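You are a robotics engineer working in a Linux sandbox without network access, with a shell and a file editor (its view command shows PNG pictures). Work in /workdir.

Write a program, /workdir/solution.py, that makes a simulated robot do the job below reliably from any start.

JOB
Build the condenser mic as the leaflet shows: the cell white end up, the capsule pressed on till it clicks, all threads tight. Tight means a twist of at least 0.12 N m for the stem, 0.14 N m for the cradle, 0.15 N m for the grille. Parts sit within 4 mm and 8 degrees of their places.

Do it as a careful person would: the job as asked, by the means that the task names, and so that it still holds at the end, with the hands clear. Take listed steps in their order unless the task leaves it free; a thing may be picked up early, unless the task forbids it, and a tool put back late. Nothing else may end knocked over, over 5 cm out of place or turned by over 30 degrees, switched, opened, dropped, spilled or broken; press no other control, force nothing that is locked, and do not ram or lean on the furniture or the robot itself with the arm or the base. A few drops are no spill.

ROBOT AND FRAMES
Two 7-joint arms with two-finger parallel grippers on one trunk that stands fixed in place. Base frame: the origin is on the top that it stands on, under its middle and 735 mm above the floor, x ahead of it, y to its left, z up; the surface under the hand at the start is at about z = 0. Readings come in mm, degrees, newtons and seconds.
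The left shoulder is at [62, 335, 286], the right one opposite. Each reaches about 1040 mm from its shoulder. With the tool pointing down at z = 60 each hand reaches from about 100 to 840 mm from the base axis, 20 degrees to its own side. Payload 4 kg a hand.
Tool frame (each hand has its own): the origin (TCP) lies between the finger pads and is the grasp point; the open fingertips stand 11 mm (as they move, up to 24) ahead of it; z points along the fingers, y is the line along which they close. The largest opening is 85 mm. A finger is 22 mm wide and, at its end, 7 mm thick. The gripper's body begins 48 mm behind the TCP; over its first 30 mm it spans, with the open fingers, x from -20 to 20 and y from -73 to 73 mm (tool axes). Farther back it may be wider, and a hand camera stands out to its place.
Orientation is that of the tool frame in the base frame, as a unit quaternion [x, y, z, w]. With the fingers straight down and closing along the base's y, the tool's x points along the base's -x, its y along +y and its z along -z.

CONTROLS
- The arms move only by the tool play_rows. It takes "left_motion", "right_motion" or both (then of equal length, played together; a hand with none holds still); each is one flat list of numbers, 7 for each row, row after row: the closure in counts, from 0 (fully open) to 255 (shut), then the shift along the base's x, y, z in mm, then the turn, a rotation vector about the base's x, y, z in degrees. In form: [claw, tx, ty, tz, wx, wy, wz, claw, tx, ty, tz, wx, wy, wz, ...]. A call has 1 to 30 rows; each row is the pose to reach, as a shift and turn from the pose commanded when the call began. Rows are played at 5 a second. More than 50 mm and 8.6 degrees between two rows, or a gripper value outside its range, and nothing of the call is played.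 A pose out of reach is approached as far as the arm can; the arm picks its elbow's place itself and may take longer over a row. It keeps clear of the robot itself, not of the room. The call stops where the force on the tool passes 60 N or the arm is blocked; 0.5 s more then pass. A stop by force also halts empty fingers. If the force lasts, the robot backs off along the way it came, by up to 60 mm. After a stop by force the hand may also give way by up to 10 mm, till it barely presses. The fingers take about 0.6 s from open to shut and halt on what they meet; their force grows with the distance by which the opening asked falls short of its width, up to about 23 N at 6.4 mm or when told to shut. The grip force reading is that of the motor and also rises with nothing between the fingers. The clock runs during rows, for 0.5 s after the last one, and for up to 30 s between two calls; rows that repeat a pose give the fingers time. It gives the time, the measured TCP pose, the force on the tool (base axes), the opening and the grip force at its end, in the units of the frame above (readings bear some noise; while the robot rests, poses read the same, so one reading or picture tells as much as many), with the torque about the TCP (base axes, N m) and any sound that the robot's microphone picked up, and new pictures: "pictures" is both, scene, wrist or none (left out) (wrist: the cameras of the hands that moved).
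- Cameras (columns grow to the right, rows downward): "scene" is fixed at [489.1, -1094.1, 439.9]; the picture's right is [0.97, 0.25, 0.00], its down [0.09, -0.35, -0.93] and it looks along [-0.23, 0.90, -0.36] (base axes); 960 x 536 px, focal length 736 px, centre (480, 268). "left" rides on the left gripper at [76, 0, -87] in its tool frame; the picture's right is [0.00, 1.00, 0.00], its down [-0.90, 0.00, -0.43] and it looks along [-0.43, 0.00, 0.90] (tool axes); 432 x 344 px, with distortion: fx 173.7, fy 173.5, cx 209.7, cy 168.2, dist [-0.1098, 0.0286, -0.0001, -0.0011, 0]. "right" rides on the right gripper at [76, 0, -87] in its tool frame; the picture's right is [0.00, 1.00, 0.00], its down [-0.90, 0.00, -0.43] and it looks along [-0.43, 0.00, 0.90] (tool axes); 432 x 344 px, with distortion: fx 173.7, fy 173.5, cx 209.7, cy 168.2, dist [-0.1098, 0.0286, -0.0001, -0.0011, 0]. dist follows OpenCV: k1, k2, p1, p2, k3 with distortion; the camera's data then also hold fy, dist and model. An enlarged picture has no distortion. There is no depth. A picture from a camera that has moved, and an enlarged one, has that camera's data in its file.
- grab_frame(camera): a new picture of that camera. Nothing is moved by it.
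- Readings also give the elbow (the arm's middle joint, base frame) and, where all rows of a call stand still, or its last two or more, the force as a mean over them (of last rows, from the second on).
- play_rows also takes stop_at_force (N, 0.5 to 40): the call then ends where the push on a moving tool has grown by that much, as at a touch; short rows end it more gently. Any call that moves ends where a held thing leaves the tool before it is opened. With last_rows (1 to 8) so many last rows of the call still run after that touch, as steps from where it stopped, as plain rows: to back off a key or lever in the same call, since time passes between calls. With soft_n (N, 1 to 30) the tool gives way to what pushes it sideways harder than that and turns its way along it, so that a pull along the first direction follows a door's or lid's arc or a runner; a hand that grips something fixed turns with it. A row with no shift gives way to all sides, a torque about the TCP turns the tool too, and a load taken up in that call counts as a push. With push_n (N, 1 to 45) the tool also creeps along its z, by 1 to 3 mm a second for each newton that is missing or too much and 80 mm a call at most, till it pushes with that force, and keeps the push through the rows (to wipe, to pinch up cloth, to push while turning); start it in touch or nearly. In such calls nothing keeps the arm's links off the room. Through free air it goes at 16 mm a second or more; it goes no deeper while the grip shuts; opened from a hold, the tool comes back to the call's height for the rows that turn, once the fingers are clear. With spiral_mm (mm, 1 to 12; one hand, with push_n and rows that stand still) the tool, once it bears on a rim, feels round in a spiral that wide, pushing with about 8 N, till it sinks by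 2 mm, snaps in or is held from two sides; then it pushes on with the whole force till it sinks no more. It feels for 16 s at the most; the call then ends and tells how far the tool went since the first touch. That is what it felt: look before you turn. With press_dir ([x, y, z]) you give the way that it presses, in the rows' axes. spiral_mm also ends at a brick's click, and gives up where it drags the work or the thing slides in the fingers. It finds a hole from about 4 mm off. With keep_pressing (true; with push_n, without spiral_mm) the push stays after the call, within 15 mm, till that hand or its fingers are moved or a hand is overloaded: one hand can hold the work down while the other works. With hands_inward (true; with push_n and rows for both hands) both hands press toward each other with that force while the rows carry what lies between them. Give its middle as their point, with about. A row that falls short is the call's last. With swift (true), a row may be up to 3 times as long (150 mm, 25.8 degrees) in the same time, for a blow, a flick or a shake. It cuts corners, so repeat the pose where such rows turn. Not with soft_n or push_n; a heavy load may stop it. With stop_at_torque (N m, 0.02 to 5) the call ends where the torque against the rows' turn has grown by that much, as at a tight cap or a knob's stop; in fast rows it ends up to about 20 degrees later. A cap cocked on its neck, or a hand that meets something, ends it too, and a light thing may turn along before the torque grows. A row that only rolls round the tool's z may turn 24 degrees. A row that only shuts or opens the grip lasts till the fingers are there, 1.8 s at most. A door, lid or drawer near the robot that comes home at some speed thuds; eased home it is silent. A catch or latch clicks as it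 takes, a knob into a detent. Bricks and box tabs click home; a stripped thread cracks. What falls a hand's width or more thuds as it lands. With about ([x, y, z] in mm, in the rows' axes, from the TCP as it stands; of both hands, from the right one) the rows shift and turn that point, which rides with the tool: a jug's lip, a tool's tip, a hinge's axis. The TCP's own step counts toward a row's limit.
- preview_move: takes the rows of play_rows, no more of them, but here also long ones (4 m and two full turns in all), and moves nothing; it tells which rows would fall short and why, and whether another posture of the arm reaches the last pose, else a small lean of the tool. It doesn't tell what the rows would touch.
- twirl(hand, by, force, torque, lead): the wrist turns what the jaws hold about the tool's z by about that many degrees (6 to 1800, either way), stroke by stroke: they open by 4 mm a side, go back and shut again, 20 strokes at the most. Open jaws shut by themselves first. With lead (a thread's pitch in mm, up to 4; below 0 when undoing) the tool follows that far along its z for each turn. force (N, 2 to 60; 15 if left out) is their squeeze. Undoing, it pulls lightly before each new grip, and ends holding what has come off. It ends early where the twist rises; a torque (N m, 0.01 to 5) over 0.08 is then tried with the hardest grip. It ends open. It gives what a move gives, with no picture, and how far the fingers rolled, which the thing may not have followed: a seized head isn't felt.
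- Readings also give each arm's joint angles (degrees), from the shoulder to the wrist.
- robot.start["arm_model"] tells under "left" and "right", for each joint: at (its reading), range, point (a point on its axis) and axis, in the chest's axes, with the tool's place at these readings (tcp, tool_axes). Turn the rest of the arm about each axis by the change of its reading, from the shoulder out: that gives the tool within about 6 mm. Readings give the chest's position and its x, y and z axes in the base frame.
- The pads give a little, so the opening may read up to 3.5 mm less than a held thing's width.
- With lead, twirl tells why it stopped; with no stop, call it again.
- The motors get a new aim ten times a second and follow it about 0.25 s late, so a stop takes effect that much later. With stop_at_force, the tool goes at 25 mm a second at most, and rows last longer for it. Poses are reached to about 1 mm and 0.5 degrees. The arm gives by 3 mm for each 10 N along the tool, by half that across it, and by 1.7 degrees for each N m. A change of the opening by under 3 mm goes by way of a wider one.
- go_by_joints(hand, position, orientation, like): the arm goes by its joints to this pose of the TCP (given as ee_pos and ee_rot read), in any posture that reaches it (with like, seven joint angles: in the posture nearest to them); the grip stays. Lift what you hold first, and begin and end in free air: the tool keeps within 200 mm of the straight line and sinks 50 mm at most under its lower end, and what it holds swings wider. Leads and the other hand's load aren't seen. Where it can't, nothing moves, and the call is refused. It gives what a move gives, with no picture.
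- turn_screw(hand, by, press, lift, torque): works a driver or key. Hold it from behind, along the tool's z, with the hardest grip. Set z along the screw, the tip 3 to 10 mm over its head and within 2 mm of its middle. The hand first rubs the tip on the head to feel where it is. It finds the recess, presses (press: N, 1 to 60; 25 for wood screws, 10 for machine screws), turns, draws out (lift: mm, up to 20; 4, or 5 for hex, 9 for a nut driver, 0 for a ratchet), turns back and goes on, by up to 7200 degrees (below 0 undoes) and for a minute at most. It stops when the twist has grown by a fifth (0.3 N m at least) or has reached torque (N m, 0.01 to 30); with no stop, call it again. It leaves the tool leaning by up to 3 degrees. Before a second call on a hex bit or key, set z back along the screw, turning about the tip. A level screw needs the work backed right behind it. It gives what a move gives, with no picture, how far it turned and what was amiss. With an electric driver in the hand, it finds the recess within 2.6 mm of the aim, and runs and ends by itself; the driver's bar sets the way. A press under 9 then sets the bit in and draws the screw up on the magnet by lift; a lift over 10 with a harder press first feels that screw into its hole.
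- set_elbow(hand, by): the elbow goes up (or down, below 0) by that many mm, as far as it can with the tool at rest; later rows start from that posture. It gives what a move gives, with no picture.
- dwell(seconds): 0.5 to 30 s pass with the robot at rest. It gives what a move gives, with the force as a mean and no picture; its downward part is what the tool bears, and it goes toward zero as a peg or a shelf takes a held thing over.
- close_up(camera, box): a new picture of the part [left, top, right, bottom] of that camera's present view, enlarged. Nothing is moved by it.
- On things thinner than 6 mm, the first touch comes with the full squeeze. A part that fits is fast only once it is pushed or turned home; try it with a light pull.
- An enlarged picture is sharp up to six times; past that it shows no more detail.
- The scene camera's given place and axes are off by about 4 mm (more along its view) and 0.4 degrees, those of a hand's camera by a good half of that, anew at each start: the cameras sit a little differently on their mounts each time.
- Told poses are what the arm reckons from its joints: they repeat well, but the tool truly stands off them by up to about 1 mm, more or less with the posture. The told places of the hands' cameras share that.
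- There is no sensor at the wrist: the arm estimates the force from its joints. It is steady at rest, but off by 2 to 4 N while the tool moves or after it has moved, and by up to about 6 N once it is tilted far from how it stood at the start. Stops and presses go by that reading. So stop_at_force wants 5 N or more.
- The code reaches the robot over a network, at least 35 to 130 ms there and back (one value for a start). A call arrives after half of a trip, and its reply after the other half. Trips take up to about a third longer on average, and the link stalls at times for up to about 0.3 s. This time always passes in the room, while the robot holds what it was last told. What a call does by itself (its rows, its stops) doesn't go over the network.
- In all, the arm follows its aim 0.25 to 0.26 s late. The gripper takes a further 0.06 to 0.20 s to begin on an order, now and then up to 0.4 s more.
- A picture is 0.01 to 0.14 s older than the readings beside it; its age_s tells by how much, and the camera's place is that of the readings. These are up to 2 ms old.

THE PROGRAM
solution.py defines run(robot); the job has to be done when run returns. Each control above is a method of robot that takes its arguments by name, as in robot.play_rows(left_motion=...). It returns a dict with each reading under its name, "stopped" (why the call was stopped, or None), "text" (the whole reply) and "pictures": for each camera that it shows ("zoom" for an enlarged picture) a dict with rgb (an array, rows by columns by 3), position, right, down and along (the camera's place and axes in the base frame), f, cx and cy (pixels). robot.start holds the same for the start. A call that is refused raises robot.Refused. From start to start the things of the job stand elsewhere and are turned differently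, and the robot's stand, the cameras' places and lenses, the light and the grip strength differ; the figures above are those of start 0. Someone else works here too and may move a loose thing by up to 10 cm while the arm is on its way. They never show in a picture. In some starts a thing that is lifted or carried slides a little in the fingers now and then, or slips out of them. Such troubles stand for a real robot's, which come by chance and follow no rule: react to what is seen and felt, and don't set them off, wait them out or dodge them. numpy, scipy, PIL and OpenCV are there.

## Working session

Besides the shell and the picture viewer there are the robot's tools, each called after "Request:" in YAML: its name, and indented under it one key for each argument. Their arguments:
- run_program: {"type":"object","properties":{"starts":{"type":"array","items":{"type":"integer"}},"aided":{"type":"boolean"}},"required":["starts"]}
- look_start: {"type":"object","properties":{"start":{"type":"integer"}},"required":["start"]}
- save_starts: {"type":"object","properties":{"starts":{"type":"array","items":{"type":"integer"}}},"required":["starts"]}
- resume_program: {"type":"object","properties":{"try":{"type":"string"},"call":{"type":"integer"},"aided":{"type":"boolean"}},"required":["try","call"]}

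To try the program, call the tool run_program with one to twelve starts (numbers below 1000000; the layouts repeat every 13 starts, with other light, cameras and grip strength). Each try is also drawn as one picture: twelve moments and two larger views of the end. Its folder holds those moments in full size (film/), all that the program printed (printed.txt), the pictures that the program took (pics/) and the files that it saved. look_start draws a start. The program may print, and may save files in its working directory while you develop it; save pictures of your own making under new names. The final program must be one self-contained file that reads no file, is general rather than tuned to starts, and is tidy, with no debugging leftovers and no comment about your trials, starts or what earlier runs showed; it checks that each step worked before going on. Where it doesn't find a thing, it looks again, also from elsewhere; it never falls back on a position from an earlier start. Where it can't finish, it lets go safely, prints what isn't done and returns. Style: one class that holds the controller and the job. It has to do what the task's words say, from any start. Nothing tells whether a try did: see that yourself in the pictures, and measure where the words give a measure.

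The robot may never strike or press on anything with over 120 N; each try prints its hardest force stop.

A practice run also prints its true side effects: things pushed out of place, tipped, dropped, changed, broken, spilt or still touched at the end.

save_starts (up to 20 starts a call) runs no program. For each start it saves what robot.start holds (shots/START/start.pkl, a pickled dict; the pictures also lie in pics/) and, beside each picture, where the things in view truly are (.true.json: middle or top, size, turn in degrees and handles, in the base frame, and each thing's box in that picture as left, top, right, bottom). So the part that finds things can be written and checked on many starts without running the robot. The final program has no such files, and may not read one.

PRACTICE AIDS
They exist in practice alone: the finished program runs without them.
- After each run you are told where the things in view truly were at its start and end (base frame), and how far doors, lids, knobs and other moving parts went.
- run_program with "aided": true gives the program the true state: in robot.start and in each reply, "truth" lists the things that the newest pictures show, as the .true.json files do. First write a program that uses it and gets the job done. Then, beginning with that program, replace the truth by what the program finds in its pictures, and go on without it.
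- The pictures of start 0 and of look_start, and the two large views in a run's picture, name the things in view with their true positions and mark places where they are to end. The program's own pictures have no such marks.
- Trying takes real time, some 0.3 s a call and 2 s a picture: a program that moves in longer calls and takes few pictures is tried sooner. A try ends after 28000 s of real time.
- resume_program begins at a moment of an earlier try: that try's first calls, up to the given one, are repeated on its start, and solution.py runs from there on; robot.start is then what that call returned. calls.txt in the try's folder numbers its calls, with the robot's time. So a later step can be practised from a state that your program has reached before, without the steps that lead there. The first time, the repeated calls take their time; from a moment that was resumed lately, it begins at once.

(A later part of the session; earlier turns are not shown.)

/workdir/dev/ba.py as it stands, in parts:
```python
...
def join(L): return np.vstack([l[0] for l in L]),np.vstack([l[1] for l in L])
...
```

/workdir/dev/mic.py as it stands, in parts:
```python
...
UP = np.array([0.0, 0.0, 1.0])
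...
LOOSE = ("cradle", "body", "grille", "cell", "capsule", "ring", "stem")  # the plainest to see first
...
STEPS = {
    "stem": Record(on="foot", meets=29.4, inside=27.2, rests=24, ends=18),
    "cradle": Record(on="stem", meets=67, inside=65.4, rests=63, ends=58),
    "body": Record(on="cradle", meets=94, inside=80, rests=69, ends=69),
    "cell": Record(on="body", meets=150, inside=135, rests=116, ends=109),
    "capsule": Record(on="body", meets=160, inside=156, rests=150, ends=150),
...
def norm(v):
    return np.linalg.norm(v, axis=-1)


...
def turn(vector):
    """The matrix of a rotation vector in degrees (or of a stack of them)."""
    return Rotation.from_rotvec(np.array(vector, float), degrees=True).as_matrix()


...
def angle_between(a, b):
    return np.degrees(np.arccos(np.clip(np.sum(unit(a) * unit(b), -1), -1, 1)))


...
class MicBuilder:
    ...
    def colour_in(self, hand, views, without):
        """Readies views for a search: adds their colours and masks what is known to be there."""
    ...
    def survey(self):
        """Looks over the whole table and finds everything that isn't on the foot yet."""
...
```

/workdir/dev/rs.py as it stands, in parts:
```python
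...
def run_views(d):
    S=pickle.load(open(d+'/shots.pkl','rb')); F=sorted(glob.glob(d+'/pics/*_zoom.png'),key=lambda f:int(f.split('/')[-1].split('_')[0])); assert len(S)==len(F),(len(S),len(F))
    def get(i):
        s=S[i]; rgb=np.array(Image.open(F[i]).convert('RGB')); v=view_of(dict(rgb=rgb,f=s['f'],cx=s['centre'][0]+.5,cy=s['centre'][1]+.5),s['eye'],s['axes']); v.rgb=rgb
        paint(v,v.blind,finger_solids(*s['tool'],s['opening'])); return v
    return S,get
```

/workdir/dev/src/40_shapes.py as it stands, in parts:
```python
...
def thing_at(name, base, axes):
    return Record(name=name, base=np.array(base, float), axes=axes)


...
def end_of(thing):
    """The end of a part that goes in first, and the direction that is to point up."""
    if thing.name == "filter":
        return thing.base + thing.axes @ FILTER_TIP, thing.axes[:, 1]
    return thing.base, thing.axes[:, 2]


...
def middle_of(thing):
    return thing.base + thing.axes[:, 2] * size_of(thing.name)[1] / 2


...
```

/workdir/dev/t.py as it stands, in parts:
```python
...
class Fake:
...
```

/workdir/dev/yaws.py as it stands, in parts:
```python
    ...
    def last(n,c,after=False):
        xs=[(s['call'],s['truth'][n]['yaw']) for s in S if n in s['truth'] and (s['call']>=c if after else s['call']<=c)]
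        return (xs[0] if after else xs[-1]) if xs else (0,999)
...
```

```bash
cd /workdir/dev; cat src/80_job.py; cat dbgrun.py; cat build.sh
```

```text
    # -----------------------------------------------------------------------------------------
    # Putting parts on
    # -----------------------------------------------------------------------------------------
    def line_up(self, hand, height):
        """Holds the part upright over its place, with its lower end at a height over the foot's underside."""
        now = self.carried(hand)
        seat = self.seat_of(now.name, height)
        axes = seat.axes if now.name == "filter" else turn_onto(now.axes[:, 2], UP) @ now.axes
        self.settle(hand, *tool_poses(self.load[hand], seat.base, axes))

    def height_held(self, hand):
        return end_of(self.carried(hand))[0][2] - self.things["foot"].base[2]

    def travel_over_seat(self, hand, name, grasps, height, aside=0.0):
        """Goes to the handiest of some grasps on a part, as if that stood at a height over its place."""
        positions, axes = on_thing(self.seat_of(name, height), *grasps)
        penalty = np.minimum(self.seat_hardship(hand, name, grasps), 1e3)
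        if name in THREADS:
            wrists = self.postures_for(hand, positions, axes)[0][:, 6]
            penalty += 0.3 * np.abs(self.tightening_way(hand) * wrists + STROKE / 2)
        return self.travel_to(hand, positions + aside, axes, penalty)

    def bring(self, hand, name):
        """Carries the held part over its place and measures both.

        The filter's dark tip only shows against the board, so that is measured beside the foot.
        """
        step = STEPS[name]
        if name == "filter":
            aside = 0.6 * self.things["foot"].axes @ SOCKET
            self.travel_over_seat(hand, name, self.grasps_as_held(hand, 1), step.meets + 14, aside)
        else:
            self.travel_over_seat(hand, name, self.grasps_as_held(hand, 24), step.meets + 45)
        self.check_load(hand)
        self.check_mount(hand, step.on, socket=name == "filter")
        self.line_up(hand, step.meets + 14)
        if name != "filter":
            self.check_load(hand)

    def insert(self, hand, name):
        """Lowers the held part into its place, feeling for the way in if it lands on the rim.

        Tells whether the grip is straight and deep enough to go on with.
        """
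        step = STEPS[name]
        self.bring(hand, name)
        self.line_up(hand, step.meets + 3)
        self.lower(hand, step.meets - step.rests + 9)
        self.log("inserted", name, self.height_held(hand), step.rests, self.force(hand))
        if self.height_held(hand) > step.inside:
            self.shift(hand, rows=2, push_n=10, spiral_mm=2 if name == "grille" else 3)
            self.log("spiral", self.state["stopped"], self.height_held(hand))
        self.check_grip(hand, name)
        if self.height_held(hand) > step.inside:
            raise Setback(f"the {name} did not go in")
        if name == "grille" and self.popped:
            raise Setback("the capsule came off its catch")
        firm = (name in THREADS or name == "capsule") and (
            norm(self.load[hand].base[:2]) < 1 and self.slant_of_load(hand) < 1.5
            and abs(self.tips_on_load(hand) - GRIPS[name].tips[0]) < 2.5)
        self.load[hand] = None
        self.things[name] = self.seat_of(name, step.rests if name in THREADS else step.ends)
        self.put_on.append(name)
        return firm

    def press_home(self, hand):
        """Presses the capsule on till it clicks."""
        for _ in range(3):
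            if self.popped or not self.clicked:
                self.lower(hand, 8, force=12, step=1)
                self.log("pressed", self.clicked, self.popped, self.force(hand))
        if not self.clicked:
            raise Setback("the capsule did not click")
        self.popped = False

    def tightening_way(self, hand):
        """Whether the last joint's reading grows (1) or falls (-1) as the tool rolls clockwise."""
        _, axes, _, joint_axes = forward(self.arms[hand], self.posture(hand))
        return np.sign(joint_axes[6] @ axes[:, 2])

    def wrist_room(self, hand):
        """How far the wrist can still roll clockwise."""
        return WRIST_END - self.tightening_way(hand) * self.posture(hand)[6]

    def turn_thread(self, hand, name, angle, push=0.0, **options):
        """Turns the held part clockwise, following its thread down. Tells whether it went all the way."""
        before = self.pose(hand)[1]
        went = self.shift(hand, -(THREADS[name].pitch * angle / 360 + push) * UP,
                          angle * self.aim[hand][1][:, 2], turn_step=22, **options)
        rolled = turn_between(before, self.pose(hand)[1]) @ before[:, 2]
        self.turned[name] += angle if went else (rolled + 30) % 360 - 30
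        return went

    def make_room(self, hand, name, wanted):
        """Takes a new grip on a thread, farther back, unless the wrist has room to turn as far as wanted."""
        if self.wrist_room(hand) < wanted:
            back = min(WRIST_END + STROKE / 2 - self.wrist_room(hand), STROKE)
            self.let_go(hand, name)
            self.shift(hand, roll=-back * self.aim[hand][1][:, 2], turn_step=22)
            self.close_on(hand, name)

    def turn_left(self, name):
        """How far a thread has still to be turned to reach its seat."""
        return 360 * (STEPS[name].rests - STEPS[name].ends) / THREADS[name].pitch - self.turned[name]

    def run_down(self, hand, name):
        """Screws the held part down in quick strokes to just short of its seat."""
        for count in range(15):
            if self.turn_left(name) < 40:
                return
            stroke = np.clip(min(self.turn_left(name) - 30, self.wrist_room(hand)), 1, STROKE)
            if not self.turn_thread(hand, name, stroke, push=0.7 * (count == 0), stop_at_torque=0.4):
                self.shift(hand, rows=3)
                self.log("stroke stopped", name, self.turned[name], self.twist(hand))
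                if self.twist(hand) > 0.3:
                    return
            self.idle_twists[name].append(self.twist(hand))
            self.make_room(hand, name, np.clip(self.turn_left(name) + 30, 0, STROKE - 30))

    def tighten(self, hand, name):
        """Turns on in small steps till the twist leaps, or stays up, far beyond the readings' scatter."""
        thread, twists = THREADS[name], []
        idle = np.mean(self.idle_twists[name] + [0.0])
        for _ in range(int(450 / thread.creep)):
            self.make_room(hand, name, thread.creep)
            self.turn_thread(hand, name, thread.creep)
            twists.append(self.twist(hand) - idle)
            lasting = len(twists) > 5 and np.mean(twists[-6:]) > thread.twist
            if twists[-1] > 0.43 or lasting and self.turn_left(name) < 0:
                self.log("tighten", name, round(self.turned[name]), np.round(100 * np.array(self.idle_twists[name])).astype(int), np.round(100 * np.array(twists)).astype(int))
                return
        raise Setback(f"the {name} does not get tight")

    def body_holds(self, hand):
        """Poses in which a hand holds the body from the side, clear of the other's turns, and their hardship."""
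        body, tip = self.things["body"], tip_reach(GRIPS["body"].width)
        axes = np.array([turn((0, slant, 0)) @ fingers_down(yaw) for slant in (90, 80, 70, 60) for yaw in (0, 180)])
        positions, axes = spun(46 * UP + (12 - tip) * axes[:, :, 2], axes, 36)
        positions, axes = body.base + positions.reshape(-1, 3), axes.reshape(-1, 3, 3)
        solids = self.obstacles(hand, without=["body", "cell", "capsule", "ring", "grille"], parked=True)
        solids += [rod(body.base + low * UP, body.base + (low + 200) * UP, radius)
                   for low, radius in ((102, 42), (122, 68), (205, 110))]
        above = self.postures_for(OTHER[hand], body.base + np.outer((130, 200), UP), fingers_down([0, 0]))[0]
        solids += [rod(*forward(self.arms[OTHER[hand]], posture)[2][[joint, joint + 2]], LINK_RADIUS + 40)
                   for posture in above for joint in (1, 3)]
        return positions, axes, self.hardship(hand, positions, axes, GRIPS["body"].width + 6, solids, lift=0)

    def hold_body(self):
        """Has a hand grip the body from the side, so that it can't turn in the cradle. Tells which."""
        holds = {hand: self.body_holds(hand) for hand in HANDS}
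        costs = {hand: holds[hand][2].min() + self.seat_hardship(OTHER[hand], "grille", top_grasps("grille")).min()
                 for hand in HANDS}
        hand = min(HANDS, key=costs.get)
        if costs[hand] == np.inf:
            raise Setback("no hand can hold the body")
        positions, axes, cost = holds[hand]
        self.work_with(hand)
        self.grip(hand, GRIPS["body"].width + 6 + PLAY)
        i = self.travel_to(hand, positions - HOVER * axes[:, :, 2], axes, cost)
        position = positions[i] - self.things["body"].base
        self.check_mount(hand, "body")
        self.reach_in(hand, "body", self.things["body"].base + position, axes[i], 45)
        before = self.force(hand)
        self.close_on(hand, "body")
        self.log("holding", hand, costs, axes[i][:, 2], self.force(hand) - before, self.posture(hand))
        return hand

    def regrip(self, hand, name):
        """Takes hold, from straight above, of a part that is on the foot already."""
        grasps, height = top_grasps(name), STEPS[name].ends
        if name in THREADS:
            height += THREADS[name].pitch * max(self.turn_left(name), 0) / 360
        self.things[name] = self.seat_of(name, height)
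        self.grip(hand, GRIPS[name].width + PLAY)
        i = self.travel_over_seat(hand, name, [part[:SPINS] for part in grasps], height + HOVER)
        self.check_mount(hand, name)
        self.reach_in(hand, name, *on_thing(self.seat_of(name, height), grasps[0][i], grasps[1][i]), 35)
        self.close_on(hand, name)

    def fasten(self, hand, name, firm):
        """Presses or screws a part home. The grille needs the other hand to hold the body."""
        holder = None
        if name == "grille" or not firm:
            if self.width[hand] == 0:
                self.let_go(hand, name)
                self.back_off(hand)
            if name == "grille":
                holder = self.hold_body()
                hand = OTHER[holder]
            self.regrip(hand, name)
        if name in THREADS:
            self.run_down(hand, name)
            self.tighten(hand, name)
        else:
            self.press_home(hand)
        self.things[name] = self.seat_of(name, STEPS[name].ends)
        self.let_go(hand, name)
        if holder:
            self.let_go(holder, "body")
            self.back_off(holder)
        self.hand = hand

    def mount(self, name):
        """Does one step of the leaflet, or what is left of it."""
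        if name == "grille" and name not in self.put_on and self.popped:
            self.recover()
            self.mount("capsule")
        firm = name not in self.put_on and self.insert(self.fetch(name), name)
        if name in THREADS or name == "capsule" and (self.popped or not self.clicked):
            self.fasten(self.hand, name, firm)
        else:
            self.let_go(self.hand, name)
        self.back_off(self.hand)
        self.inspect(self.hand, name)

    def recover(self, keep=()):
        """Gets the hands clear after a setback. Only a part named in `keep` stays in the hand."""
        for hand in sorted(HANDS, key=lambda hand: self.pose(hand)[1][2, 2]):
            if self.load[hand]:
                name = self.load[hand].name
                self.shift(hand, np.clip(STEPS[name].meets + 30 - self.height_held(hand), 0, 70) * UP, step=8)
                self.check_grip(hand, name)
                if name not in keep or not self.sits_well(hand):
                    self.put_aside(hand)
            elif self.pose(hand)[0][2] < 300:
                self.grip(hand, max(self.width[hand], self.opening(hand) + PLAY * (self.width[hand] == 0)))
                self.back_off(hand, 60)

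    def persist(self, action, *arguments):
        """Tries an action till it works, recovering from setbacks. Tells whether it did."""
        for attempt in range(7):
            try:
                if attempt:
                    self.recover(keep=STEPS if attempt % 2 else ["filter"])
                action(*arguments)
                return True
            except Setback as setback:
                print(f"Setback: {setback}.")
                self.log("SETBACK", setback)
            if self.state["time_s"] > TIME_LIMIT:
                break
        return False

    def log(self, *words):
        pass

    def get_bearings(self):
        for hand in HANDS:
            self.calibrate(hand)
        self.board = self.glimpse_board()
        if not self.board:
            raise Setback("the board was not found")
        self.hand = min(HANDS, key=lambda hand: norm(self.arms[hand].shoulder - self.board.base))
        self.survey()

    def withdraw(self):
        for hand in HANDS:
            self.work_with(hand)

    def build(self):
        left = list(STEPS)
        if self.persist(self.get_bearings):
            while left and self.persist(self.mount, left[0]):
                left.pop(0)
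        if left:
            self.persist(self.recover)
        if self.popped and "capsule" not in left:
            left.insert(0, "capsule")
        self.persist(self.withdraw)
        if self.unseen:
            print("Felt to go in, but not seen in place: " + ", ".join(self.unseen) + ".")
        print("Not done: " + ", ".join(left) + "." if left else "The microphone is built.")


def run(robot):
    MicBuilder(robot).build()
"""development harness: logs to a file, saves fits as pictures"""
import sys,time,pickle,traceback,os; sys.path.insert(0,'/workdir/dev')
import importlib.util, shutil
shutil.copy(os.environ.get('MIC','/workdir/dev/mic.py'),'mic_used.py')
spec=importlib.util.spec_from_file_location('mic','mic_used.py'); mic=importlib.util.module_from_spec(spec); sys.modules['mic']=mic; spec.loader.exec_module(mic)
from mic import *
np.set_printoptions(precision=2,suppress=True,linewidth=400,legacy='1.25')
NAME={'trim ring':'ring','pop filter':'filter'}
def short(n): n=n.replace('microphone ',''); return NAME.get(n,n)
LIMIT=2700
class Dev(MicBuilder):
    def __init__(s,robot):
        s.f=open('log.txt','w'); s.t0=time.time(); s.n=0; s.T={}; s.k=0; s.fits=[]; s.shots=[]; super().__init__(robot); os.makedirs('fit',exist_ok=True)
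        orig=mic.refine
        def refine(thing,views,slack,*a,**k):
            g=orig(thing,views,slack,*a,**k); g.views=views if len(views)<=2 else []; g.many=len(views)>2; return g
        mic.refine=refine
        for name in ('fit_in_hand','fit_at_rest','fit_filter_in_hand'):
            def wrap(f=getattr(mic,name),name=name):
                def g(*a,**k):
                    r=f(*a,**k); s.show(name,r,a[0]); return r
                return g
            setattr(mic,name,wrap())
        ov=mic.view_of
        def view_of(p,*a):
            v=ov(p,*a); v.rgb=p['rgb']; v.call=s.n; return v
        mic.view_of=view_of
    def show(s,tag,g,guess):
        ims=[]
        for v in g.views[:3]:
            im=(v.rgb*(1-.3*v.blind[...,None])).astype(np.uint8)
            p,_=edges_of(g.name,(v.eye-g.base)@g.axes,2.0)
            for u in project(v,placed(p,g.base,g.axes)):
                if np.all(np.abs(u)<5000): cv2.circle(im,tuple(np.round(u*16).astype(int)),12,(255,0,255),-1,cv2.LINE_AA,4)
            cv2.putText(im,f'{s.n} {tag} {g.name} {g.support:.2f}',(4,16),0,.5,(255,255,0)); ims.append(im)
        cv2.imwrite(f'fit/{s.n:04d}_{tag}_{g.name}.jpg',np.hstack(ims)[...,::-1])
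        d=end_of(g)[0]-end_of(guess)[0]; t=s.T.get(g.name); e=''
        if t and t['call']>=s.n-2: e=f"truth err {middle_of(g)-t['centre']} tilt {t['tilt']}"
        s.log(' ',tag,g.name,f'sup {g.support:.2f} d',d,f'rot {angle_between(end_of(g)[1],end_of(guess)[1]):.1f} tilt {angle_between(end_of(g)[1],UP):.1f}',e)
    def call(s,c,**k):
        if time.time()-s.t0>LIMIT or s.n>3000 or os.path.exists('/workdir/STOP'): raise KeyError('guard')
        s.n+=1; r=super().call(c,**k)
        for t in r.get('truth',[]): s.T[short(t['name'])]=dict(t,call=s.n)
        extra=[l for l in r['text'].splitlines() if l.startswith('heard') or 'out of reach' in l]
        if extra or r['stopped']: s.log('  !',c,r['stopped'],extra,{h:s.force(h).round(1).tolist() for h in HANDS if h+'_motion' in k})
        return r
    def snap(s,h,*a,**k):
        v=super().snap(h,*a,**k)
        s.shots.append(dict(call=s.n,hand=h,tool=s.pose(h),opening=s.opening(h),eye=v.eye,axes=v.axes,f=v.f,centre=v.centre,load=s.load[h] and thing_at(s.load[h].name,s.load[h].base,s.load[h].axes),truth={k:t for k,t in s.T.items() if t['call']==s.n})); return v
    def log(s,*a): print(f"[{s.n} t={s.state['time_s']:.0f} rt={time.time()-s.t0:.0f}]",*a,file=s.f,flush=True)
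    def note(s,g):
        ok=super().note(g)
        if g is None: s.log('  note None')
        elif g.many or hasattr(g,"score") or not ok:
            t=s.T.get(g.name); s.log('  note',g.name,ok,f'{g.support:.2f}',((middle_of(g)-s.board.base)@s.board.axes).round(),f'tilt {angle_between(end_of(g)[1],UP):.0f}',t and middle_of(g)-t['centre'])
        return ok
    def plan_for(s,n):
        p=super().plan_for(n); T=s.things[n]
        s.log(f"PLAN {n} {p.hand} cost {p.cost:.0f} tilt {angle_between((T.axes@p.grasp[1])[:,2],-UP):.0f} slant {angle_between(p.grasp[1][:,2],-UP):.0f}",'' if not p.goal else (((p.goal.base-s.board.base)@s.board.axes).round(),p.goal.axes[:,2].round(1))); return p
    def check_mount(s,h,n,*a,**k):
        old=s.things[n]; old=thing_at(n,old.base,old.axes); r=super().check_mount(h,n,*a,**k); s.show('mount',s.seen,old); return r
    def is_in_place(s,h,n):
        r=super().is_in_place(h,n); s.show('inspect',s.seen,s.things[n]); s.log('  TRUE',{k:(t['centre'],t['tilt'],t['yaw']) for k,t in s.T.items() if k in(n,'foot')}); return r
    def close_on(s,h,n):
        f=s.force(h)
        try: super().close_on(h,n)
        finally: s.log('  closed',h,n,s.opening(h),s.state[h+'_grasp_force'],'dF',s.force(h)-f) if n not in s.put_on or n=='body' else 0
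def run(robot,cls=Dev):
    m=cls(robot)
    try: m.build()
    except Exception: m.log(traceback.format_exc()); print(traceback.format_exc()[-300:])
    finally:
        m.log('END',m.put_on); pickle.dump(m.shots,open('shots.pkl','wb')); print('put on',len(m.put_on),'t',m.state['time_s']); import resource; m.log('rss',resource.getrusage(0).ru_maxrss/1e3,'cpu',time.process_time())
#!/bin/bash
cd /workdir/dev; cat src/*.py > mic.py; python3 -c "import mic"
```

```bash
cd /workdir/dev; cat det.py; echo ------; cat fake.py; echo ------; cat rs.py; echo -----; cat d11.py; ls worlds; ls ../runs
```

```text
from t import *
def one(s):
    D=load(s); T=D['truth']; t0=time.time()
    V=[prep(d,s) for d in D['data'] if d['tag']=='survey']; wood=wood_tones(V); V=[add_colours(v,wood) for v in V]
    B=find_board(V); yaw=lambda t:np.degrees(np.arctan2(t.axes[1,0],t.axes[0,0]))
    L=find_leaflet(V,B); Lt=T['leaflet']
    out=[f"== {s} board {B.base[:2]-T['board']['centre'][:2]} {yaw(B)-T['board']['yaw']:.2f} sup {B.support:.2f} leaflet {((L.base-Lt['centre'])@turn(Lt['yaw']*UP))[:2]} {yaw(L)-Lt['yaw']:.1f} sup {L.support:.2f} t={time.time()-t0:.1f}"]
    F=refine(thing_at('foot',B.base+9*UP,B.axes),V,(3,3,0,0,0,2))
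    P=refine(thing_at('filter',B.base+B.axes@(220,49,163),B.axes@turn((90,0,0))),V,(2,2,1,1,1,2))
    out.append(f"   foot {F.base[:2]-T['foot']['centre'][:2]} {F.support:.2f} filter {(middle_of(P)-B.base)@B.axes} {P.support:.2f}")
    for v in V: paint(v,v.known,solids_of(B)[1:3]+solids_of(F)+solids_of(P),2); paint(v,v.known,solids_of(L),4)
    H=find_heaps(V,B)
    for v in V: paint(v,v.known,H,2)
    places=placed(grid(np.arange(-380,381,4),np.arange(-260,240,4)),B.base,B.axes); found=[]
    for n in LOOSE:
        t0=time.time(); g=find_part(n,V,B,places) if n!='ring' else settle_on_edges(thing_at(n,B.base+B.axes@(245,-45,17),B.axes),V,B,(3,2,1.2,.7,.4))
        if g is None: out.append(f'   {n} NONE'); continue
        found.append(g); e=middle_of(g)-T[n]['centre']; tilt=angle_between(g.axes[:,2],UP)
        bad=norm(e)>3 or abs(tilt-T[n]['tilt'])>5
        out.append(f"   {n:8s} {e} tilt {tilt:.0f}/{T[n]['tilt']} sup {g.support:.2f} col {g.colours:.0f} ev {g.evidence:.0f} t={time.time()-t0:.1f} {'BAD' if bad else ''}")
        for v in V: paint(v,v.known,solids_of(g),1.5)
    print('\n'.join(out),len(H),flush=True); pickle.dump(dict(board=B,heaps=H,things={t.name:t for t in found+[L,F,P]}),open(f'/workdir/dev/worlds/{s%13}.pkl','wb'))
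    sheet([draw((v.rgb*(1-.35*v.known[...,None])).astype(np.uint8),v,found+[B,L,F,P],k=1) for v in V],f'/workdir/pics/d{s}.png',3)
for s in map(int,sys.argv[1:]): one(s)
import resource; print('maxrss',resource.getrusage(0).ru_maxrss/1e3)
------
"""kinematic dry run: no physics, perception replaced by the saved world"""
from t import *
import copy
class Kin:
    class Refused(Exception): pass
    def __init__(s,n): s.start=pickle.load(open(f'/workdir/shots/{n}/start.pkl','rb')); s.m=None; s.n=0; s.tz=0
    def rep(s,h,p,A,q): return {'stopped':None,'text':'',h+'_ee_pos':p,h+'_ee_rot':Rotation.from_matrix(A).as_quat(),h+'_joint angles':q}
    def go_by_joints(s,hand,position,orientation,like):
        s.n+=1; return s.rep(hand,position,Rotation.from_quat(orientation).as_matrix(),like)
    def play_rows(s,pictures,left_motion=None,right_motion=None,**k):
        h='left' if left_motion else 'right'; r=np.array(left_motion or right_motion).reshape(-1,7)[-1]; p,A=s.m.pose(h); p=p+r[1:4]; A=turn(r[4:])@A
        q0=s.m.posture(h); c=[inverse(s.m.arms[h],p[None],A[None],f) for f in (0,1)]
        q,room=min(c,key=lambda c:np.abs(c[0][0]-q0)[:6].max()); q=q[0]
        if np.abs(r[1:]).max()<1e-6: q=q0
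        elif room[0]<-10: print('   !! limit',h,q.round(),room)
        o=s.rep(h,p,A,q); o[h+'_opening']=max(OPEN-r[0]/3,s.m.w.get(h,0) if r[0]>250 else 0); return o
class Dry(MicBuilder):
    w={}
    def log(s,*a):
        if a[0] in('SETBACK','holding','no hold'): print('  ',*a)
    def route(s,h,g):
        try: return super().route(h,g)
        except Setback:
            E=np.array([s.posture(h),g]); so=s.floor()+s.obstacles(h); b=s.carried_balls(h)
            print('   route',E.round(),forward(s.arms[h],E)[0].round(),s.postures_gap(h,E,so,b)); 
            for e in E:
                G=[s.postures_gap(h,e[None],[x],b)[0] for x in so]; i=np.argmin(G); print('     ',G[i],so[i].centre,so[i].half)
            raise
    def close_on(s,h,n): s.w[h]=GRIPS[n].width; super().close_on(h,n)
    def calibrate(s,h): pass
    def glimpse_board(s): s.W['board'].foot=None; return s.W['board']
    def look_around(s,h): return []
    def colour_in(s,*a,**k): return []
    def survey(s,y=-20):
        for x in (190,0,-190): s.view_from_above(x,y); print(s.hand[0],end='')
        print(); s.things=copy.deepcopy(s.W['things']); s.heaps=s.W['heaps']; s.board.foot=s.things['foot']
    def confirm(s,h,n): pass
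    def refit_load(s,h): return True
    def check_mount(s,h,n,**k): pass
    def is_in_place(s,h,n): return True
    def press_home(s,h): s.clicked=True
    def tighten(s,h,n): pass
    def lower(s,h,by,**k): s.shift(h,-(by-5 if by!=16 else 8)*UP)
    def plan_for(s,n):
        t=time.time(); p=super().plan_for(n); T=s.things[n]
        print(f"  {n:8s}{p.hand:6s}cost {p.cost:.0f} tilt {angle_between((T.axes@p.grasp[1])[:,2],-UP):.0f} slant {angle_between(p.grasp[1][:,2],-UP):.0f}",'' if not p.goal else ('-> ',((p.goal.base-s.board.base)@s.board.axes).round(),p.goal.axes[:,2].round(1)),f't={time.time()-t:.1f}'); return p
def world(n):
    if n!=6: return pickle.load(open(f'worlds/{n}.pkl','rb'))
    T=truth(6); B=thing_at('board',np.array(T['board']['centre'])*[1,1,0],turn(T['board']['yaw']*UP)); th={}
    for k in LOOSE: th[k]=true_thing(T,k) or true_thing(T,k,B.axes@turn((26,0,0))@UP)
    th['foot']=thing_at('foot',B.base+9*UP,B.axes); th['filter']=thing_at('filter',B.base+B.axes@(220,49,163),B.axes@turn((90,0,0)))
    A=turn(T['leaflet']['yaw']*UP); th['leaflet']=thing_at('leaflet',np.array(T['leaflet']['centre'])*[1,1,0]-94*A[:,1],A@turn((-29.4,0,0)))
    return dict(board=B,things=th,heaps=[])
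if __name__=='__main__':
  for n in map(int,sys.argv[1:]):
    r=Kin(n); m=Dry(r); r.m=m; m.W=world(n); t=time.time(); print('==',n,end=' ')
    try: m.build()
    except Setback as e: print('FAIL',e)
    print('  done',len(m.put_on),'moves',r.n,f'{time.time()-t:.0f}s',flush=True)
------
"""views of an earlier run, by call"""
from t import *
def run_views(d):
    S=pickle.load(open(d+'/shots.pkl','rb')); F=sorted(glob.glob(d+'/pics/*_zoom.png'),key=lambda f:int(f.split('/')[-1].split('_')[0])); assert len(S)==len(F),(len(S),len(F))
    def get(i):
        s=S[i]; rgb=np.array(Image.open(F[i]).convert('RGB')); v=view_of(dict(rgb=rgb,f=s['f'],cx=s['centre'][0]+.5,cy=s['centre'][1]+.5),s['eye'],s['axes']); v.rgb=rgb
        paint(v,v.blind,finger_solids(*s['tool'],s['opening'])); return v
    return S,get
-----
from fake import *
r=Kin(11); m=Dry(r); r.m=m; W=world(11); m.board=W['board']; m.things=copy.deepcopy(W['things']); m.heaps=W['heaps']; m.hand='right'
for n in ('stem','cradle','body','cell'): m.things[n]=m.seat_of(n,STEPS[n].ends); m.put_on.append(n)
c0=m.things['capsule'].base.copy(); print((c0-m.board.base)@m.board.axes, m.things['capsule'].axes[:,2], (m.things['leaflet'].base-m.board.base)@m.board.axes)
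for d in [(0,0),(2,0),(-2,0),(0,2),(0,-2),(-2,-2),(2,2)]:
    m.things['capsule'].base=c0+m.board.axes@(*d,0); print(d,end='')
    try: p=m.plan_for('capsule'); print('      z',(m.things['capsule'].axes@p.grasp[1])[:,2]@m.board.axes,'x',(m.things['capsule'].axes@p.grasp[1])[:,0]@m.board.axes)
    except Setback as e: print(e)
0.pkl
1.pkl
10.pkl
11.pkl
12.pkl
2.pkl
3.pkl
4.pkl
5.pkl
7.pkl
8.pkl
9.pkl
002_start6
003_start9
004_start9
005_start9
006_start9
007_start9
008_start9
009_start9
010_start9
011_start9
012_start9
013_start9
014_start9
015_start8
016_start0
017_start14
017_start15
017_start16
017_start17
017_start18
017_start19
017_start20
017_start21
017_start22
017_start23
017_start24
017_start25
018_start14
018_start18
018_start24
019_start1
019_start10
019_start7
019_start9
020_start0
020_start1
020_start10
020_start7
020_start8
020_start9
021_start1
021_start2
021_start3
021_start4
021_start6
021_start8
021_start9
022_start2
022_start3
022_start4
022_start6
022_start7
022_start9
023_start11
023_start12
023_start2
023_start3
023_start4
023_start5
023_start6
```

```bash
cd /workdir/dev; cat t.py; export OMP_NUM_THREADS=1 OPENBLAS_NUM_THREADS=1; python3 - <<'E'
from rs import *
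S,get=run_views('/workdir/runs/023_start11')
for s in S[:34]: print(s['call'],s['hand'],round(s['f']),list(s['truth'])[:12])
print(S[10]['truth'])
E
```

```text
"""offline helpers"""
import sys,json,pickle,glob,time; sys.path.insert(0,'/workdir/dev')
import numpy as np, cv2
from PIL import Image
from x import sheet
import mic
from mic import *
np.set_printoptions(precision=2,suppress=True,linewidth=170)
NAME={'trim ring':'ring','pop filter':'filter'}
def short(n): n=n.replace('microphone ',''); return NAME.get(n,n)
def truth(s):
    T={}
    for c in ['scene','left','right']:
        for t in json.load(open(f'/workdir/shots/{s%13}/pics/000_{c}.true.json'))['things']: T.setdefault(short(t['name']),t)
    return T
def seed_world(m,T):
    b=T['board']; m.board=Record(centre=np.array(b['centre'])*[1,1,0],axes=turn([0,0,b['yaw']]))
    m.main,m.helper='right','left'
    l=T['leaflet']; m.clutter=[box(l['centre'],turn([0,0,l['yaw']])@turn([-28,0,0]),(210,30,150)), rod(np.array(T['filter']['centre'])*[1,1,0],np.array(T['filter']['centre'])*[1,1,0]+[0,0,200],36)]
class Fake:
    class Refused(Exception): pass
    def __init__(s,n): s.start=pickle.load(open(f'/workdir/shots/{n}/start.pkl','rb'))
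    def go_by_joints(s,hand,position,orientation,like):
        print('   go',hand,np.round(position),np.round(like))
        return {'stopped':None,'text':'',hand+'_ee_pos':position,hand+'_ee_rot':orientation,hand+'_joint angles':like}
def load(s):
    f=glob.glob(f'/workdir/runs/01[6-7]_start{s}/data.pkl')[-1]; return pickle.load(open(f,'rb'))
STARTS=[0,14,15,16,17,18,20,21,22,23,24,25]
def draw(rgb,view,things,k=2,cols=((255,0,255),(0,255,0),(0,255,255),(255,255,0),(255,0,0),(255,255,255)),sp=None):
    im=cv2.resize(rgb,None,fx=k,fy=k,interpolation=cv2.INTER_CUBIC)
    for i,t in enumerate(things):
        p,_=edges_of(t.name,(view.eye-t.base)@t.axes,sp or SPACING.get(t.name,2.0))
        for u in (project(view,placed(p,t.base,t.axes))+.5)*k-.5:
            if np.all(np.abs(u)<5000): cv2.circle(im,tuple(np.round(u*16).astype(int)),10,cols[i%len(cols)],-1,cv2.LINE_AA,4)
    return im
def ortho(d,view,centre,axes,half,res):
    g=np.arange(-half,half+1e-6,res); P=centre+g[None,:,None]*axes[:,0]-g[:,None,None]*axes[:,1]
    return sample(d['rgb'],project(view,P))
C0=np.array([75.7,0,-87.4]); A0=Rotation.from_rotvec([-20,-20,88.3],degrees=True).as_matrix()
def vw(d,m=np.zeros(6)):
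    P,A=d['tool']; return view_of(d,P+A@(C0+A0@m[:3]),A@A0@turn(m[3:]))
_M={}
def mount(s):
    if s not in _M:
        F=[d for d in load(s)['data'] if d['tag']=='finger' and d['hand']=='right']; V=[vw(d) for d in F]
        g=refine(thing_at('fingers',*F[0]['tool']),V,[3,3,3,.25,.25,.25],blurs=(4,3,2,1.2,.7,.4,.2,.1,.1),pivot=V[0].eye)
        _M[s]=((V[0].eye-g.base)@g.axes,g.axes.T@V[0].axes,g.support)
    return _M[s]
def cv(d,s):
    c,a,_=mount(s); P,A=d['tool']; v=view_of(d,P+A@c,A@a); v.rgb=d['rgb']; v.tool=d['tool']; return v
def true_thing(T,n,axis=None):
    t=T[n]; L=size_of(n)[1]
    if axis is None and t['tilt']<5: return thing_at(n,[*t['centre'][:2],t['foot_top_z'][0]],np.eye(3))
    if axis is not None: return thing_at(n,np.array(t['centre'])-unit(axis)*L/2,axes_along(axis))
def prep(d,s,wood=None):
    v=cv(d,s); paint(v,v.blind,finger_solids(*d['tool'],d['opening']))
    paint(v,v.blind,TRUNK+[rod((62,y,0),(62,y,340),52) for y in(-335,335)],3)
    return v if wood is None else add_colours(v,wood)
def rect_axis(t): return np.round(t.axes[:,2],2)
2 left 800 ['body', 'cell', 'ring', 'filter', 'stem', 'cradle', 'capsule', 'grille', 'leaflet', 'orange band t-shirt', 'foot', 'board']
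3 left 799 ['body', 'cell', 'ring', 'filter', 'stem', 'cradle', 'capsule', 'grille', 'leaflet', 'orange band t-shirt', 'foot', 'board']
5 right 800 ['body', 'cell', 'ring', 'filter', 'stem', 'cradle', 'capsule', 'grille', 'leaflet', 'orange band t-shirt', 'foot', 'board']
6 right 799 ['body', 'cell', 'ring', 'filter', 'stem', 'cradle', 'capsule', 'grille', 'leaflet', 'orange band t-shirt', 'foot', 'board']
8 left 158 ['body', 'cell', 'ring', 'filter', 'stem', 'cradle', 'capsule', 'grille', 'leaflet', 'orange band t-shirt', 'foot', 'board']
9 right 158 ['body', 'cell', 'ring', 'filter', 'stem', 'cradle', 'capsule', 'grille', 'leaflet', 'orange band t-shirt', 'foot', 'board']
15 right 447 ['body', 'cell', 'ring', 'filter', 'stem', 'cradle', 'capsule', 'grille', 'leaflet', 'foot', 'board', 'teal band t-shirt']
16 right 449 ['body', 'cell', 'ring', 'filter', 'stem', 'cradle', 'capsule', 'grille', 'leaflet', 'foot', 'board', 'teal band t-shirt']
17 right 445 ['body', 'cell', 'ring', 'filter', 'stem', 'cradle', 'capsule', 'grille', 'leaflet', 'foot', 'board', 'teal band t-shirt']
18 right 450 ['body', 'cell', 'ring', 'filter', 'stem', 'cradle', 'capsule', 'grille', 'leaflet', 'foot', 'board', 'teal band t-shirt']
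19 right 503 ['body', 'cell', 'ring', 'filter', 'stem', 'cradle', 'capsule', 'grille', 'leaflet', 'foot', 'board', 'teal band t-shirt']
20 right 444 ['body', 'cell', 'ring', 'filter', 'stem', 'cradle', 'capsule', 'grille', 'leaflet', 'foot', 'board', 'teal band t-shirt']
21 right 158 ['body', 'cell', 'ring', 'filter', 'stem', 'cradle', 'capsule', 'grille', 'leaflet', 'foot', 'board', 'teal band t-shirt']
24 right 447 ['body', 'cell', 'ring', 'filter', 'stem', 'cradle', 'capsule', 'grille', 'leaflet', 'foot', 'board']
25 right 449 ['body', 'cell', 'ring', 'filter', 'stem', 'cradle', 'capsule', 'grille', 'leaflet', 'foot', 'board']
26 right 445 ['body', 'cell', 'ring', 'filter', 'stem', 'cradle', 'capsule', 'grille', 'leaflet', 'foot', 'board']
27 right 450 ['body', 'cell', 'ring', 'filter', 'stem', 'cradle', 'capsule', 'grille', 'leaflet', 'foot', 'board']
28 right 503 ['body', 'cell', 'ring', 'filter', 'stem', 'cradle', 'capsule', 'grille', 'leaflet', 'foot', 'board']
29 right 444 ['body', 'cell', 'ring', 'filter', 'stem', 'cradle', 'capsule', 'grille', 'leaflet', 'foot', 'board']
32 right 447 ['body', 'cell', 'ring', 'filter', 'stem', 'cradle', 'capsule', 'grille', 'leaflet', 'orange band t-shirt', 'foot', 'board']
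33 right 449 ['body', 'cell', 'ring', 'filter', 'stem', 'cradle', 'capsule', 'grille', 'leaflet', 'orange band t-shirt', 'foot', 'board']
34 right 445 ['body', 'cell', 'ring', 'filter', 'stem', 'cradle', 'capsule', 'grille', 'leaflet', 'orange band t-shirt', 'foot', 'board']
35 right 450 ['body', 'cell', 'ring', 'filter', 'stem', 'cradle', 'capsule', 'grille', 'leaflet', 'orange band t-shirt', 'foot', 'board']
36 right 503 ['body', 'cell', 'ring', 'filter', 'stem', 'cradle', 'capsule', 'grille', 'leaflet', 'orange band t-shirt', 'foot', 'board']
37 right 444 ['body', 'cell', 'ring', 'filter', 'stem', 'cradle', 'capsule', 'grille', 'leaflet', 'orange band t-shirt', 'foot', 'board']
40 right 804 ['body', 'cell', 'ring', 'filter', 'stem', 'cradle', 'capsule', 'grille', 'leaflet', 'orange band t-shirt', 'foot', 'board']
42 right 694 ['body', 'cell', 'ring', 'filter', 'stem', 'cradle', 'capsule', 'grille', 'leaflet', 'orange band t-shirt', 'foot', 'board']
53 right 476 ['body', 'cell', 'ring', 'filter', 'stem', 'cradle', 'capsule', 'grille', 'leaflet', 'foot', 'board']
54 right 421 ['body', 'cell', 'ring', 'filter', 'stem', 'cradle', 'capsule', 'grille', 'leaflet', 'foot', 'board']
55 right 934 ['body', 'cell', 'ring', 'filter', 'stem', 'cradle', 'capsule', 'grille', 'leaflet', 'foot', 'board']
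60 right 475 ['body', 'cell', 'ring', 'filter', 'stem', 'cradle', 'capsule', 'grille', 'leaflet', 'foot', 'board']
113 right 826 ['body', 'cell', 'ring', 'filter', 'stem', 'cradle', 'capsule', 'grille', 'leaflet', 'foot', 'board']
117 right 662 ['body', 'cell', 'ring', 'filter', 'stem', 'cradle', 'capsule', 'grille', 'leaflet', 'foot', 'board']
122 right 597 ['body', 'cell', 'ring', 'filter', 'stem', 'cradle', 'capsule', 'grille', 'leaflet', 'foot', 'board']
{'body': {'name': 'microphone body', 'centre': [153.0, -152.0, 50.0], 'size': [42.0, 42.0, 81.0], 'yaw': 78.0, 'tilt': 0, 'foot_top_z': [9.0, 90.0], 'call': 19}, 'cell': {'name': 'microphone cell', 'centre': [358.0, -154.0, 7.0], 'size': [14.0, 14.0, 50.0], 'yaw': -45.0, 'tilt': 90, 'foot_top_z': [-3.0, 17.0], 'call': 19}, 'ring': {'name': 'trim ring', 'centre': [442.0, -470.0, 19.0], 'size': [43.0, 43.0, 4.0], 'yaw': -135.0, 'tilt': 0, 'foot_top_z': [17.0, 21.0], 'call': 19}, 'filter': {'name': 'pop filter', 'centre': [488.0, -389.0, 104.0], 'size': [72.0, 8.0, 190.0], 'yaw': -45.0, 'tilt': 0, 'foot_top_z': [9.0, 199.0], 'call': 19}, 'stem': {'name': 'stem', 'centre': [306.0, -455.0, 25.0], 'size': [21.0, 21.0, 49.0], 'yaw': -79.0, 'tilt': 0, 'foot_top_z': [0.0, 49.0], 'call': 19}, 'cradle': {'name': 'cradle', 'centre': [155.0, -402.0, 18.0], 'size': [54.0, 54.0, 36.0], 'yaw': -22.0, 'tilt': 0, 'foot_top_z': [0.0, 36.0], 'call': 19}, 'capsule': {'name': 'capsule', 'centre': [525.0, -380.0, 19.0], 'size': [26.0, 26.0, 19.0], 'yaw': -50.0, 'tilt': 0, 'foot_top_z': [9.0, 28.0], 'call': 19}, 'grille': {'name': 'grille', 'centre': [253.0, -395.0, 25.0], 'size': [43.0, 43.0, 49.0], 'yaw': -38.0, 'tilt': 0, 'foot_top_z': [0.0, 49.0], 'call': 19}, 'leaflet': {'name': 'microphone leaflet', 'centre': [509.0, -121.0, 133.0], 'size':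 [420.0, 193.0, 265.0], 'yaw': -46.0, 'tilt': 0, 'foot_top_z': [0.0, 265.0], 'call': 19}, 'foot': {'name': 'microphone foot', 'centre': [301.0, -265.0, 29.0], 'size': [128.0, 128.0, 39.0], 'yaw': -45.0, 'tilt': 0, 'foot_top_z': [9.0, 48.0], 'call': 19}, 'board': {'name': 'microphone board', 'centre': [301.0, -265.0, 18.0], 'size': [560.0, 180.0, 35.0], 'yaw': -45.0, 'tilt': 0, 'foot_top_z': [0.0, 35.0], 'call': 19}, 'teal band t-shirt': {'name': 'teal band t-shirt', 'centre': [129.0, 160.0, 36.0], 'corners': [[240.0, 123.0, 5.0], [214.0, 205.0, 13.0], [14.0, 190.0, 6.0], [48.0, 105.0, 11.0]], 'top_z': 125.0, 'own_corners': [[73.0, 105.0, 2.0], [117.0, 163.0, 2.0], [228.0, 128.0, 1.0], [32.0, 180.0, 1.0]], 'lies_open': 0.19, 'neck': [197.0, 210.0, 5.0], 'call': 19}}
```

```bash
cd /workdir/dev; cat > sv.py <<'E'
"""replays the first survey of a run with the present code"""
from rs import *
class Re(MicBuilder):
    def note(s,g):
        ok=super().note(g); s.last[g.name if g else None]=g; return ok
    def view_from_above(s,x,y):
        idx=s.groups.pop(0); hand=s.S[idx[0]]['hand']; s.hand=hand
        s.extra=[i for i in range(idx[-1]+1,idx[-1]+2) if s.S[i]['f']<200]
        return s.colour_in(hand,[s.get(i) for i in idx],without=STEPS)
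    def snap(s,*a,**k): return s.get(s.extra[0])
def one(d):
    S,get=run_views(d); n=int(d.split('start')[-1])
    m=Re(Fake(n%13)); m.S,m.get,m.last=S,get,{}
    idx=[i for i,s in enumerate(S) if i>5 and s['f']>200][:18]; m.groups=[idx[:6],idx[6:12],idx[12:]]
    T={}
    for i in range(idx[-1]+1): T.update(S[i]['truth'])
    b=T['board']; m.board=thing_at('board',np.array(b['centre'])*[1,1,0],turn(b['yaw']*UP)); m.board.foot=None
    t0=time.time(); m.survey(); out=[]
    for k in ('foot','filter')+LOOSE:
        g=m.things.get(k)
        if g is None: out.append(f'{k} NONE'); continue
        e=middle_of(g)-T[k]['centre']; tilt=angle_between(end_of(g)[1],UP)
        if k in('foot','filter'): e[2]=0
        bad=norm(e)>3 or abs(tilt-T[k]['tilt'])>3
        out.append(f"{k} {norm(e):.1f} {tilt:.0f}/{T[k]['tilt']} s{g.support:.2f}{' BAD '+str(e) if bad else ''}")
    print(d.split('/')[-1],f'{time.time()-t0:.0f}s',' | '.join(out),flush=True)
    return m
if __name__=='__main__':
    for d in sys.argv[1:]: one('/workdir/runs/'+d)
E
export OMP_NUM_THREADS=1 OPENBLAS_NUM_THREADS=1; ./build.sh; (python3 sv.py 023_start11 023_start3 023_start5 023_start6 020_start0 020_start8 022_start7 > o1.txt 2>&1 &  python3 sv.py 023_start4 023_start12 023_start2 020_start1 020_start10 022_start9 022_start6 > o2.txt 2>&1; wait); cat o1.txt o2.txt
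```

```text
023_start11 27s foot 0.8 0/0 s0.46 | filter 1.0 0/0 s0.59 | cradle 1.0 0/0 s0.68 | body 1.6 0/0 s0.64 | grille 0.6 0/0 s0.65 | cell 2.2 88/90 s0.69 | capsule 2.6 0/0 s0.38 | ring 1.1 0/0 s0.75 | stem 0.9 0/0 s0.54
023_start3 32s foot 1.9 0/0 s0.52 | filter 1.3 0/0 s0.63 | cradle 2.6 0/0 s0.72 | body 2.2 0/0 s0.65 | grille 1.7 15/14 s0.65 | cell 1.3 0/0 s0.76 | capsule 1.8 0/0 s0.56 | ring 1.0 0/0 s0.70 | stem 3.2 84/71 s0.41 BAD [ 0.48  0.2  -3.18]
023_start5 31s foot 1.4 0/0 s0.46 | filter 1.6 0/0 s0.58 | cradle 1.8 19/17 s0.66 | body 1.5 0/0 s0.65 | grille 1.4 0/0 s0.67 | cell 1.2 0/0 s0.62 | capsule 0.5 0/0 s0.51 | ring 1.6 0/0 s0.59 | stem 1.2 0/0 s0.53
023_start6 27s foot 0.3 0/0 s0.45 | filter 0.5 0/0 s0.59 | cradle 0.7 0/0 s0.67 | body 1.0 0/0 s0.63 | grille 0.3 0/0 s0.58 | cell 1.2 0/0 s0.69 | capsule 1.4 26/26 s0.66 | ring 1.3 0/0 s0.63 | stem 0.7 0/0 s0.39
020_start0 27s foot 1.1 0/0 s0.52 | filter 1.4 0/0 s0.63 | cradle 1.4 0/0 s0.73 | body 0.4 0/0 s0.64 | grille 1.6 89/90 s0.68 | cell 1.3 0/0 s0.64 | capsule 2.1 0/0 s0.38 | ring 1.6 0/0 s0.65 | stem 0.8 0/0 s0.60
020_start8 29s foot 1.1 0/0 s0.52 | filter 1.4 0/0 s0.57 | cradle 0.7 0/0 s0.79 | body 2.1 0/0 s0.73 | grille 1.8 0/0 s0.53 | cell 1.2 88/90 s0.70 | capsule 2.2 0/0 s0.62 | ring 2.3 0/0 s0.69 | stem 1.2 0/0 s0.41
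022_start7 31s foot 1.4 0/0 s0.48 | filter 0.4 0/0 s0.58 | cradle 1.4 0/0 s0.68 | body 1.7 0/0 s0.71 | grille 1.2 0/0 s0.52 | cell 1.0 0/0 s0.71 | capsule 0.4 0/0 s0.50 | ring 0.5 0/0 s0.60 | stem 1.2 0/0 s0.51
023_start4 32s foot 1.4 0/0 s0.44 | filter 2.1 0/0 s0.60 | cradle 1.7 0/0 s0.56 | body 1.5 0/0 s0.57 | grille 1.6 0/0 s0.40 | cell 1.7 0/0 s0.55 | capsule 2.3 180/180 s0.70 | ring 2.1 0/0 s0.58 | stem 1.7 0/0 s0.40
023_start12 29s foot 2.0 0/0 s0.50 | filter 1.8 0/0 s0.63 | cradle 1.2 0/0 s0.70 | body 0.9 0/0 s0.66 | grille 1.7 0/0 s0.70 | cell 1.3 0/0 s0.70 | capsule 3.3 0/0 s0.48 BAD [ 3.13  1.09 -0.11] | ring 2.8 0/0 s0.62 | stem 3.9 89/91 s0.45 BAD [-0.63  2.74  2.71]
023_start2 31s foot 1.6 0/0 s0.43 | filter 0.9 0/0 s0.54 | cradle 1.4 0/0 s0.57 | body 0.9 0/0 s0.57 | grille 1.4 0/0 s0.49 | cell 2.8 0/0 s0.64 | capsule 1.2 0/0 s0.50 | ring 2.1 0/0 s0.58 | stem 1.6 0/0 s0.49
020_start1 31s foot 0.8 0/0 s0.43 | filter 0.3 0/0 s0.49 | cradle 1.6 0/0 s0.62 | body 1.4 0/0 s0.60 | grille 0.8 0/0 s0.51 | cell 2.0 0/0 s0.64 | capsule 0.9 0/0 s0.49 | ring 1.3 0/0 s0.53 | stem 1.2 0/0 s0.51
020_start10 26s foot 2.2 0/0 s0.50 | filter 1.5 0/0 s0.63 | cradle 1.5 0/0 s0.73 | body 2.5 0/0 s0.62 | grille 1.5 0/0 s0.57 | cell 1.4 0/0 s0.73 | capsule 1.1 0/0 s0.51 | ring 2.0 0/0 s0.64 | stem 1.6 0/0 s0.59
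022_start9 29s foot 1.1 0/0 s0.48 | filter 0.9 0/0 s0.58 | cradle 1.1 0/0 s0.65 | body 0.8 0/0 s0.65 | grille 0.5 0/0 s0.50 | cell 1.3 0/0 s0.62 | capsule 1.5 0/0 s0.58 | ring 1.5 0/0 s0.63 | stem 1.4 0/0 s0.56
022_start6 26s foot 0.4 0/0 s0.44 | filter 0.8 0/0 s0.56 | cradle 0.9 0/0 s0.62 | body 0.9 0/0 s0.61 | grille 0.5 0/0 s0.57 | cell 1.3 0/0 s0.66 | capsule 1.8 26/26 s0.63 | ring 0.8 0/0 s0.60 | stem 0.7 0/0 s0.39
```

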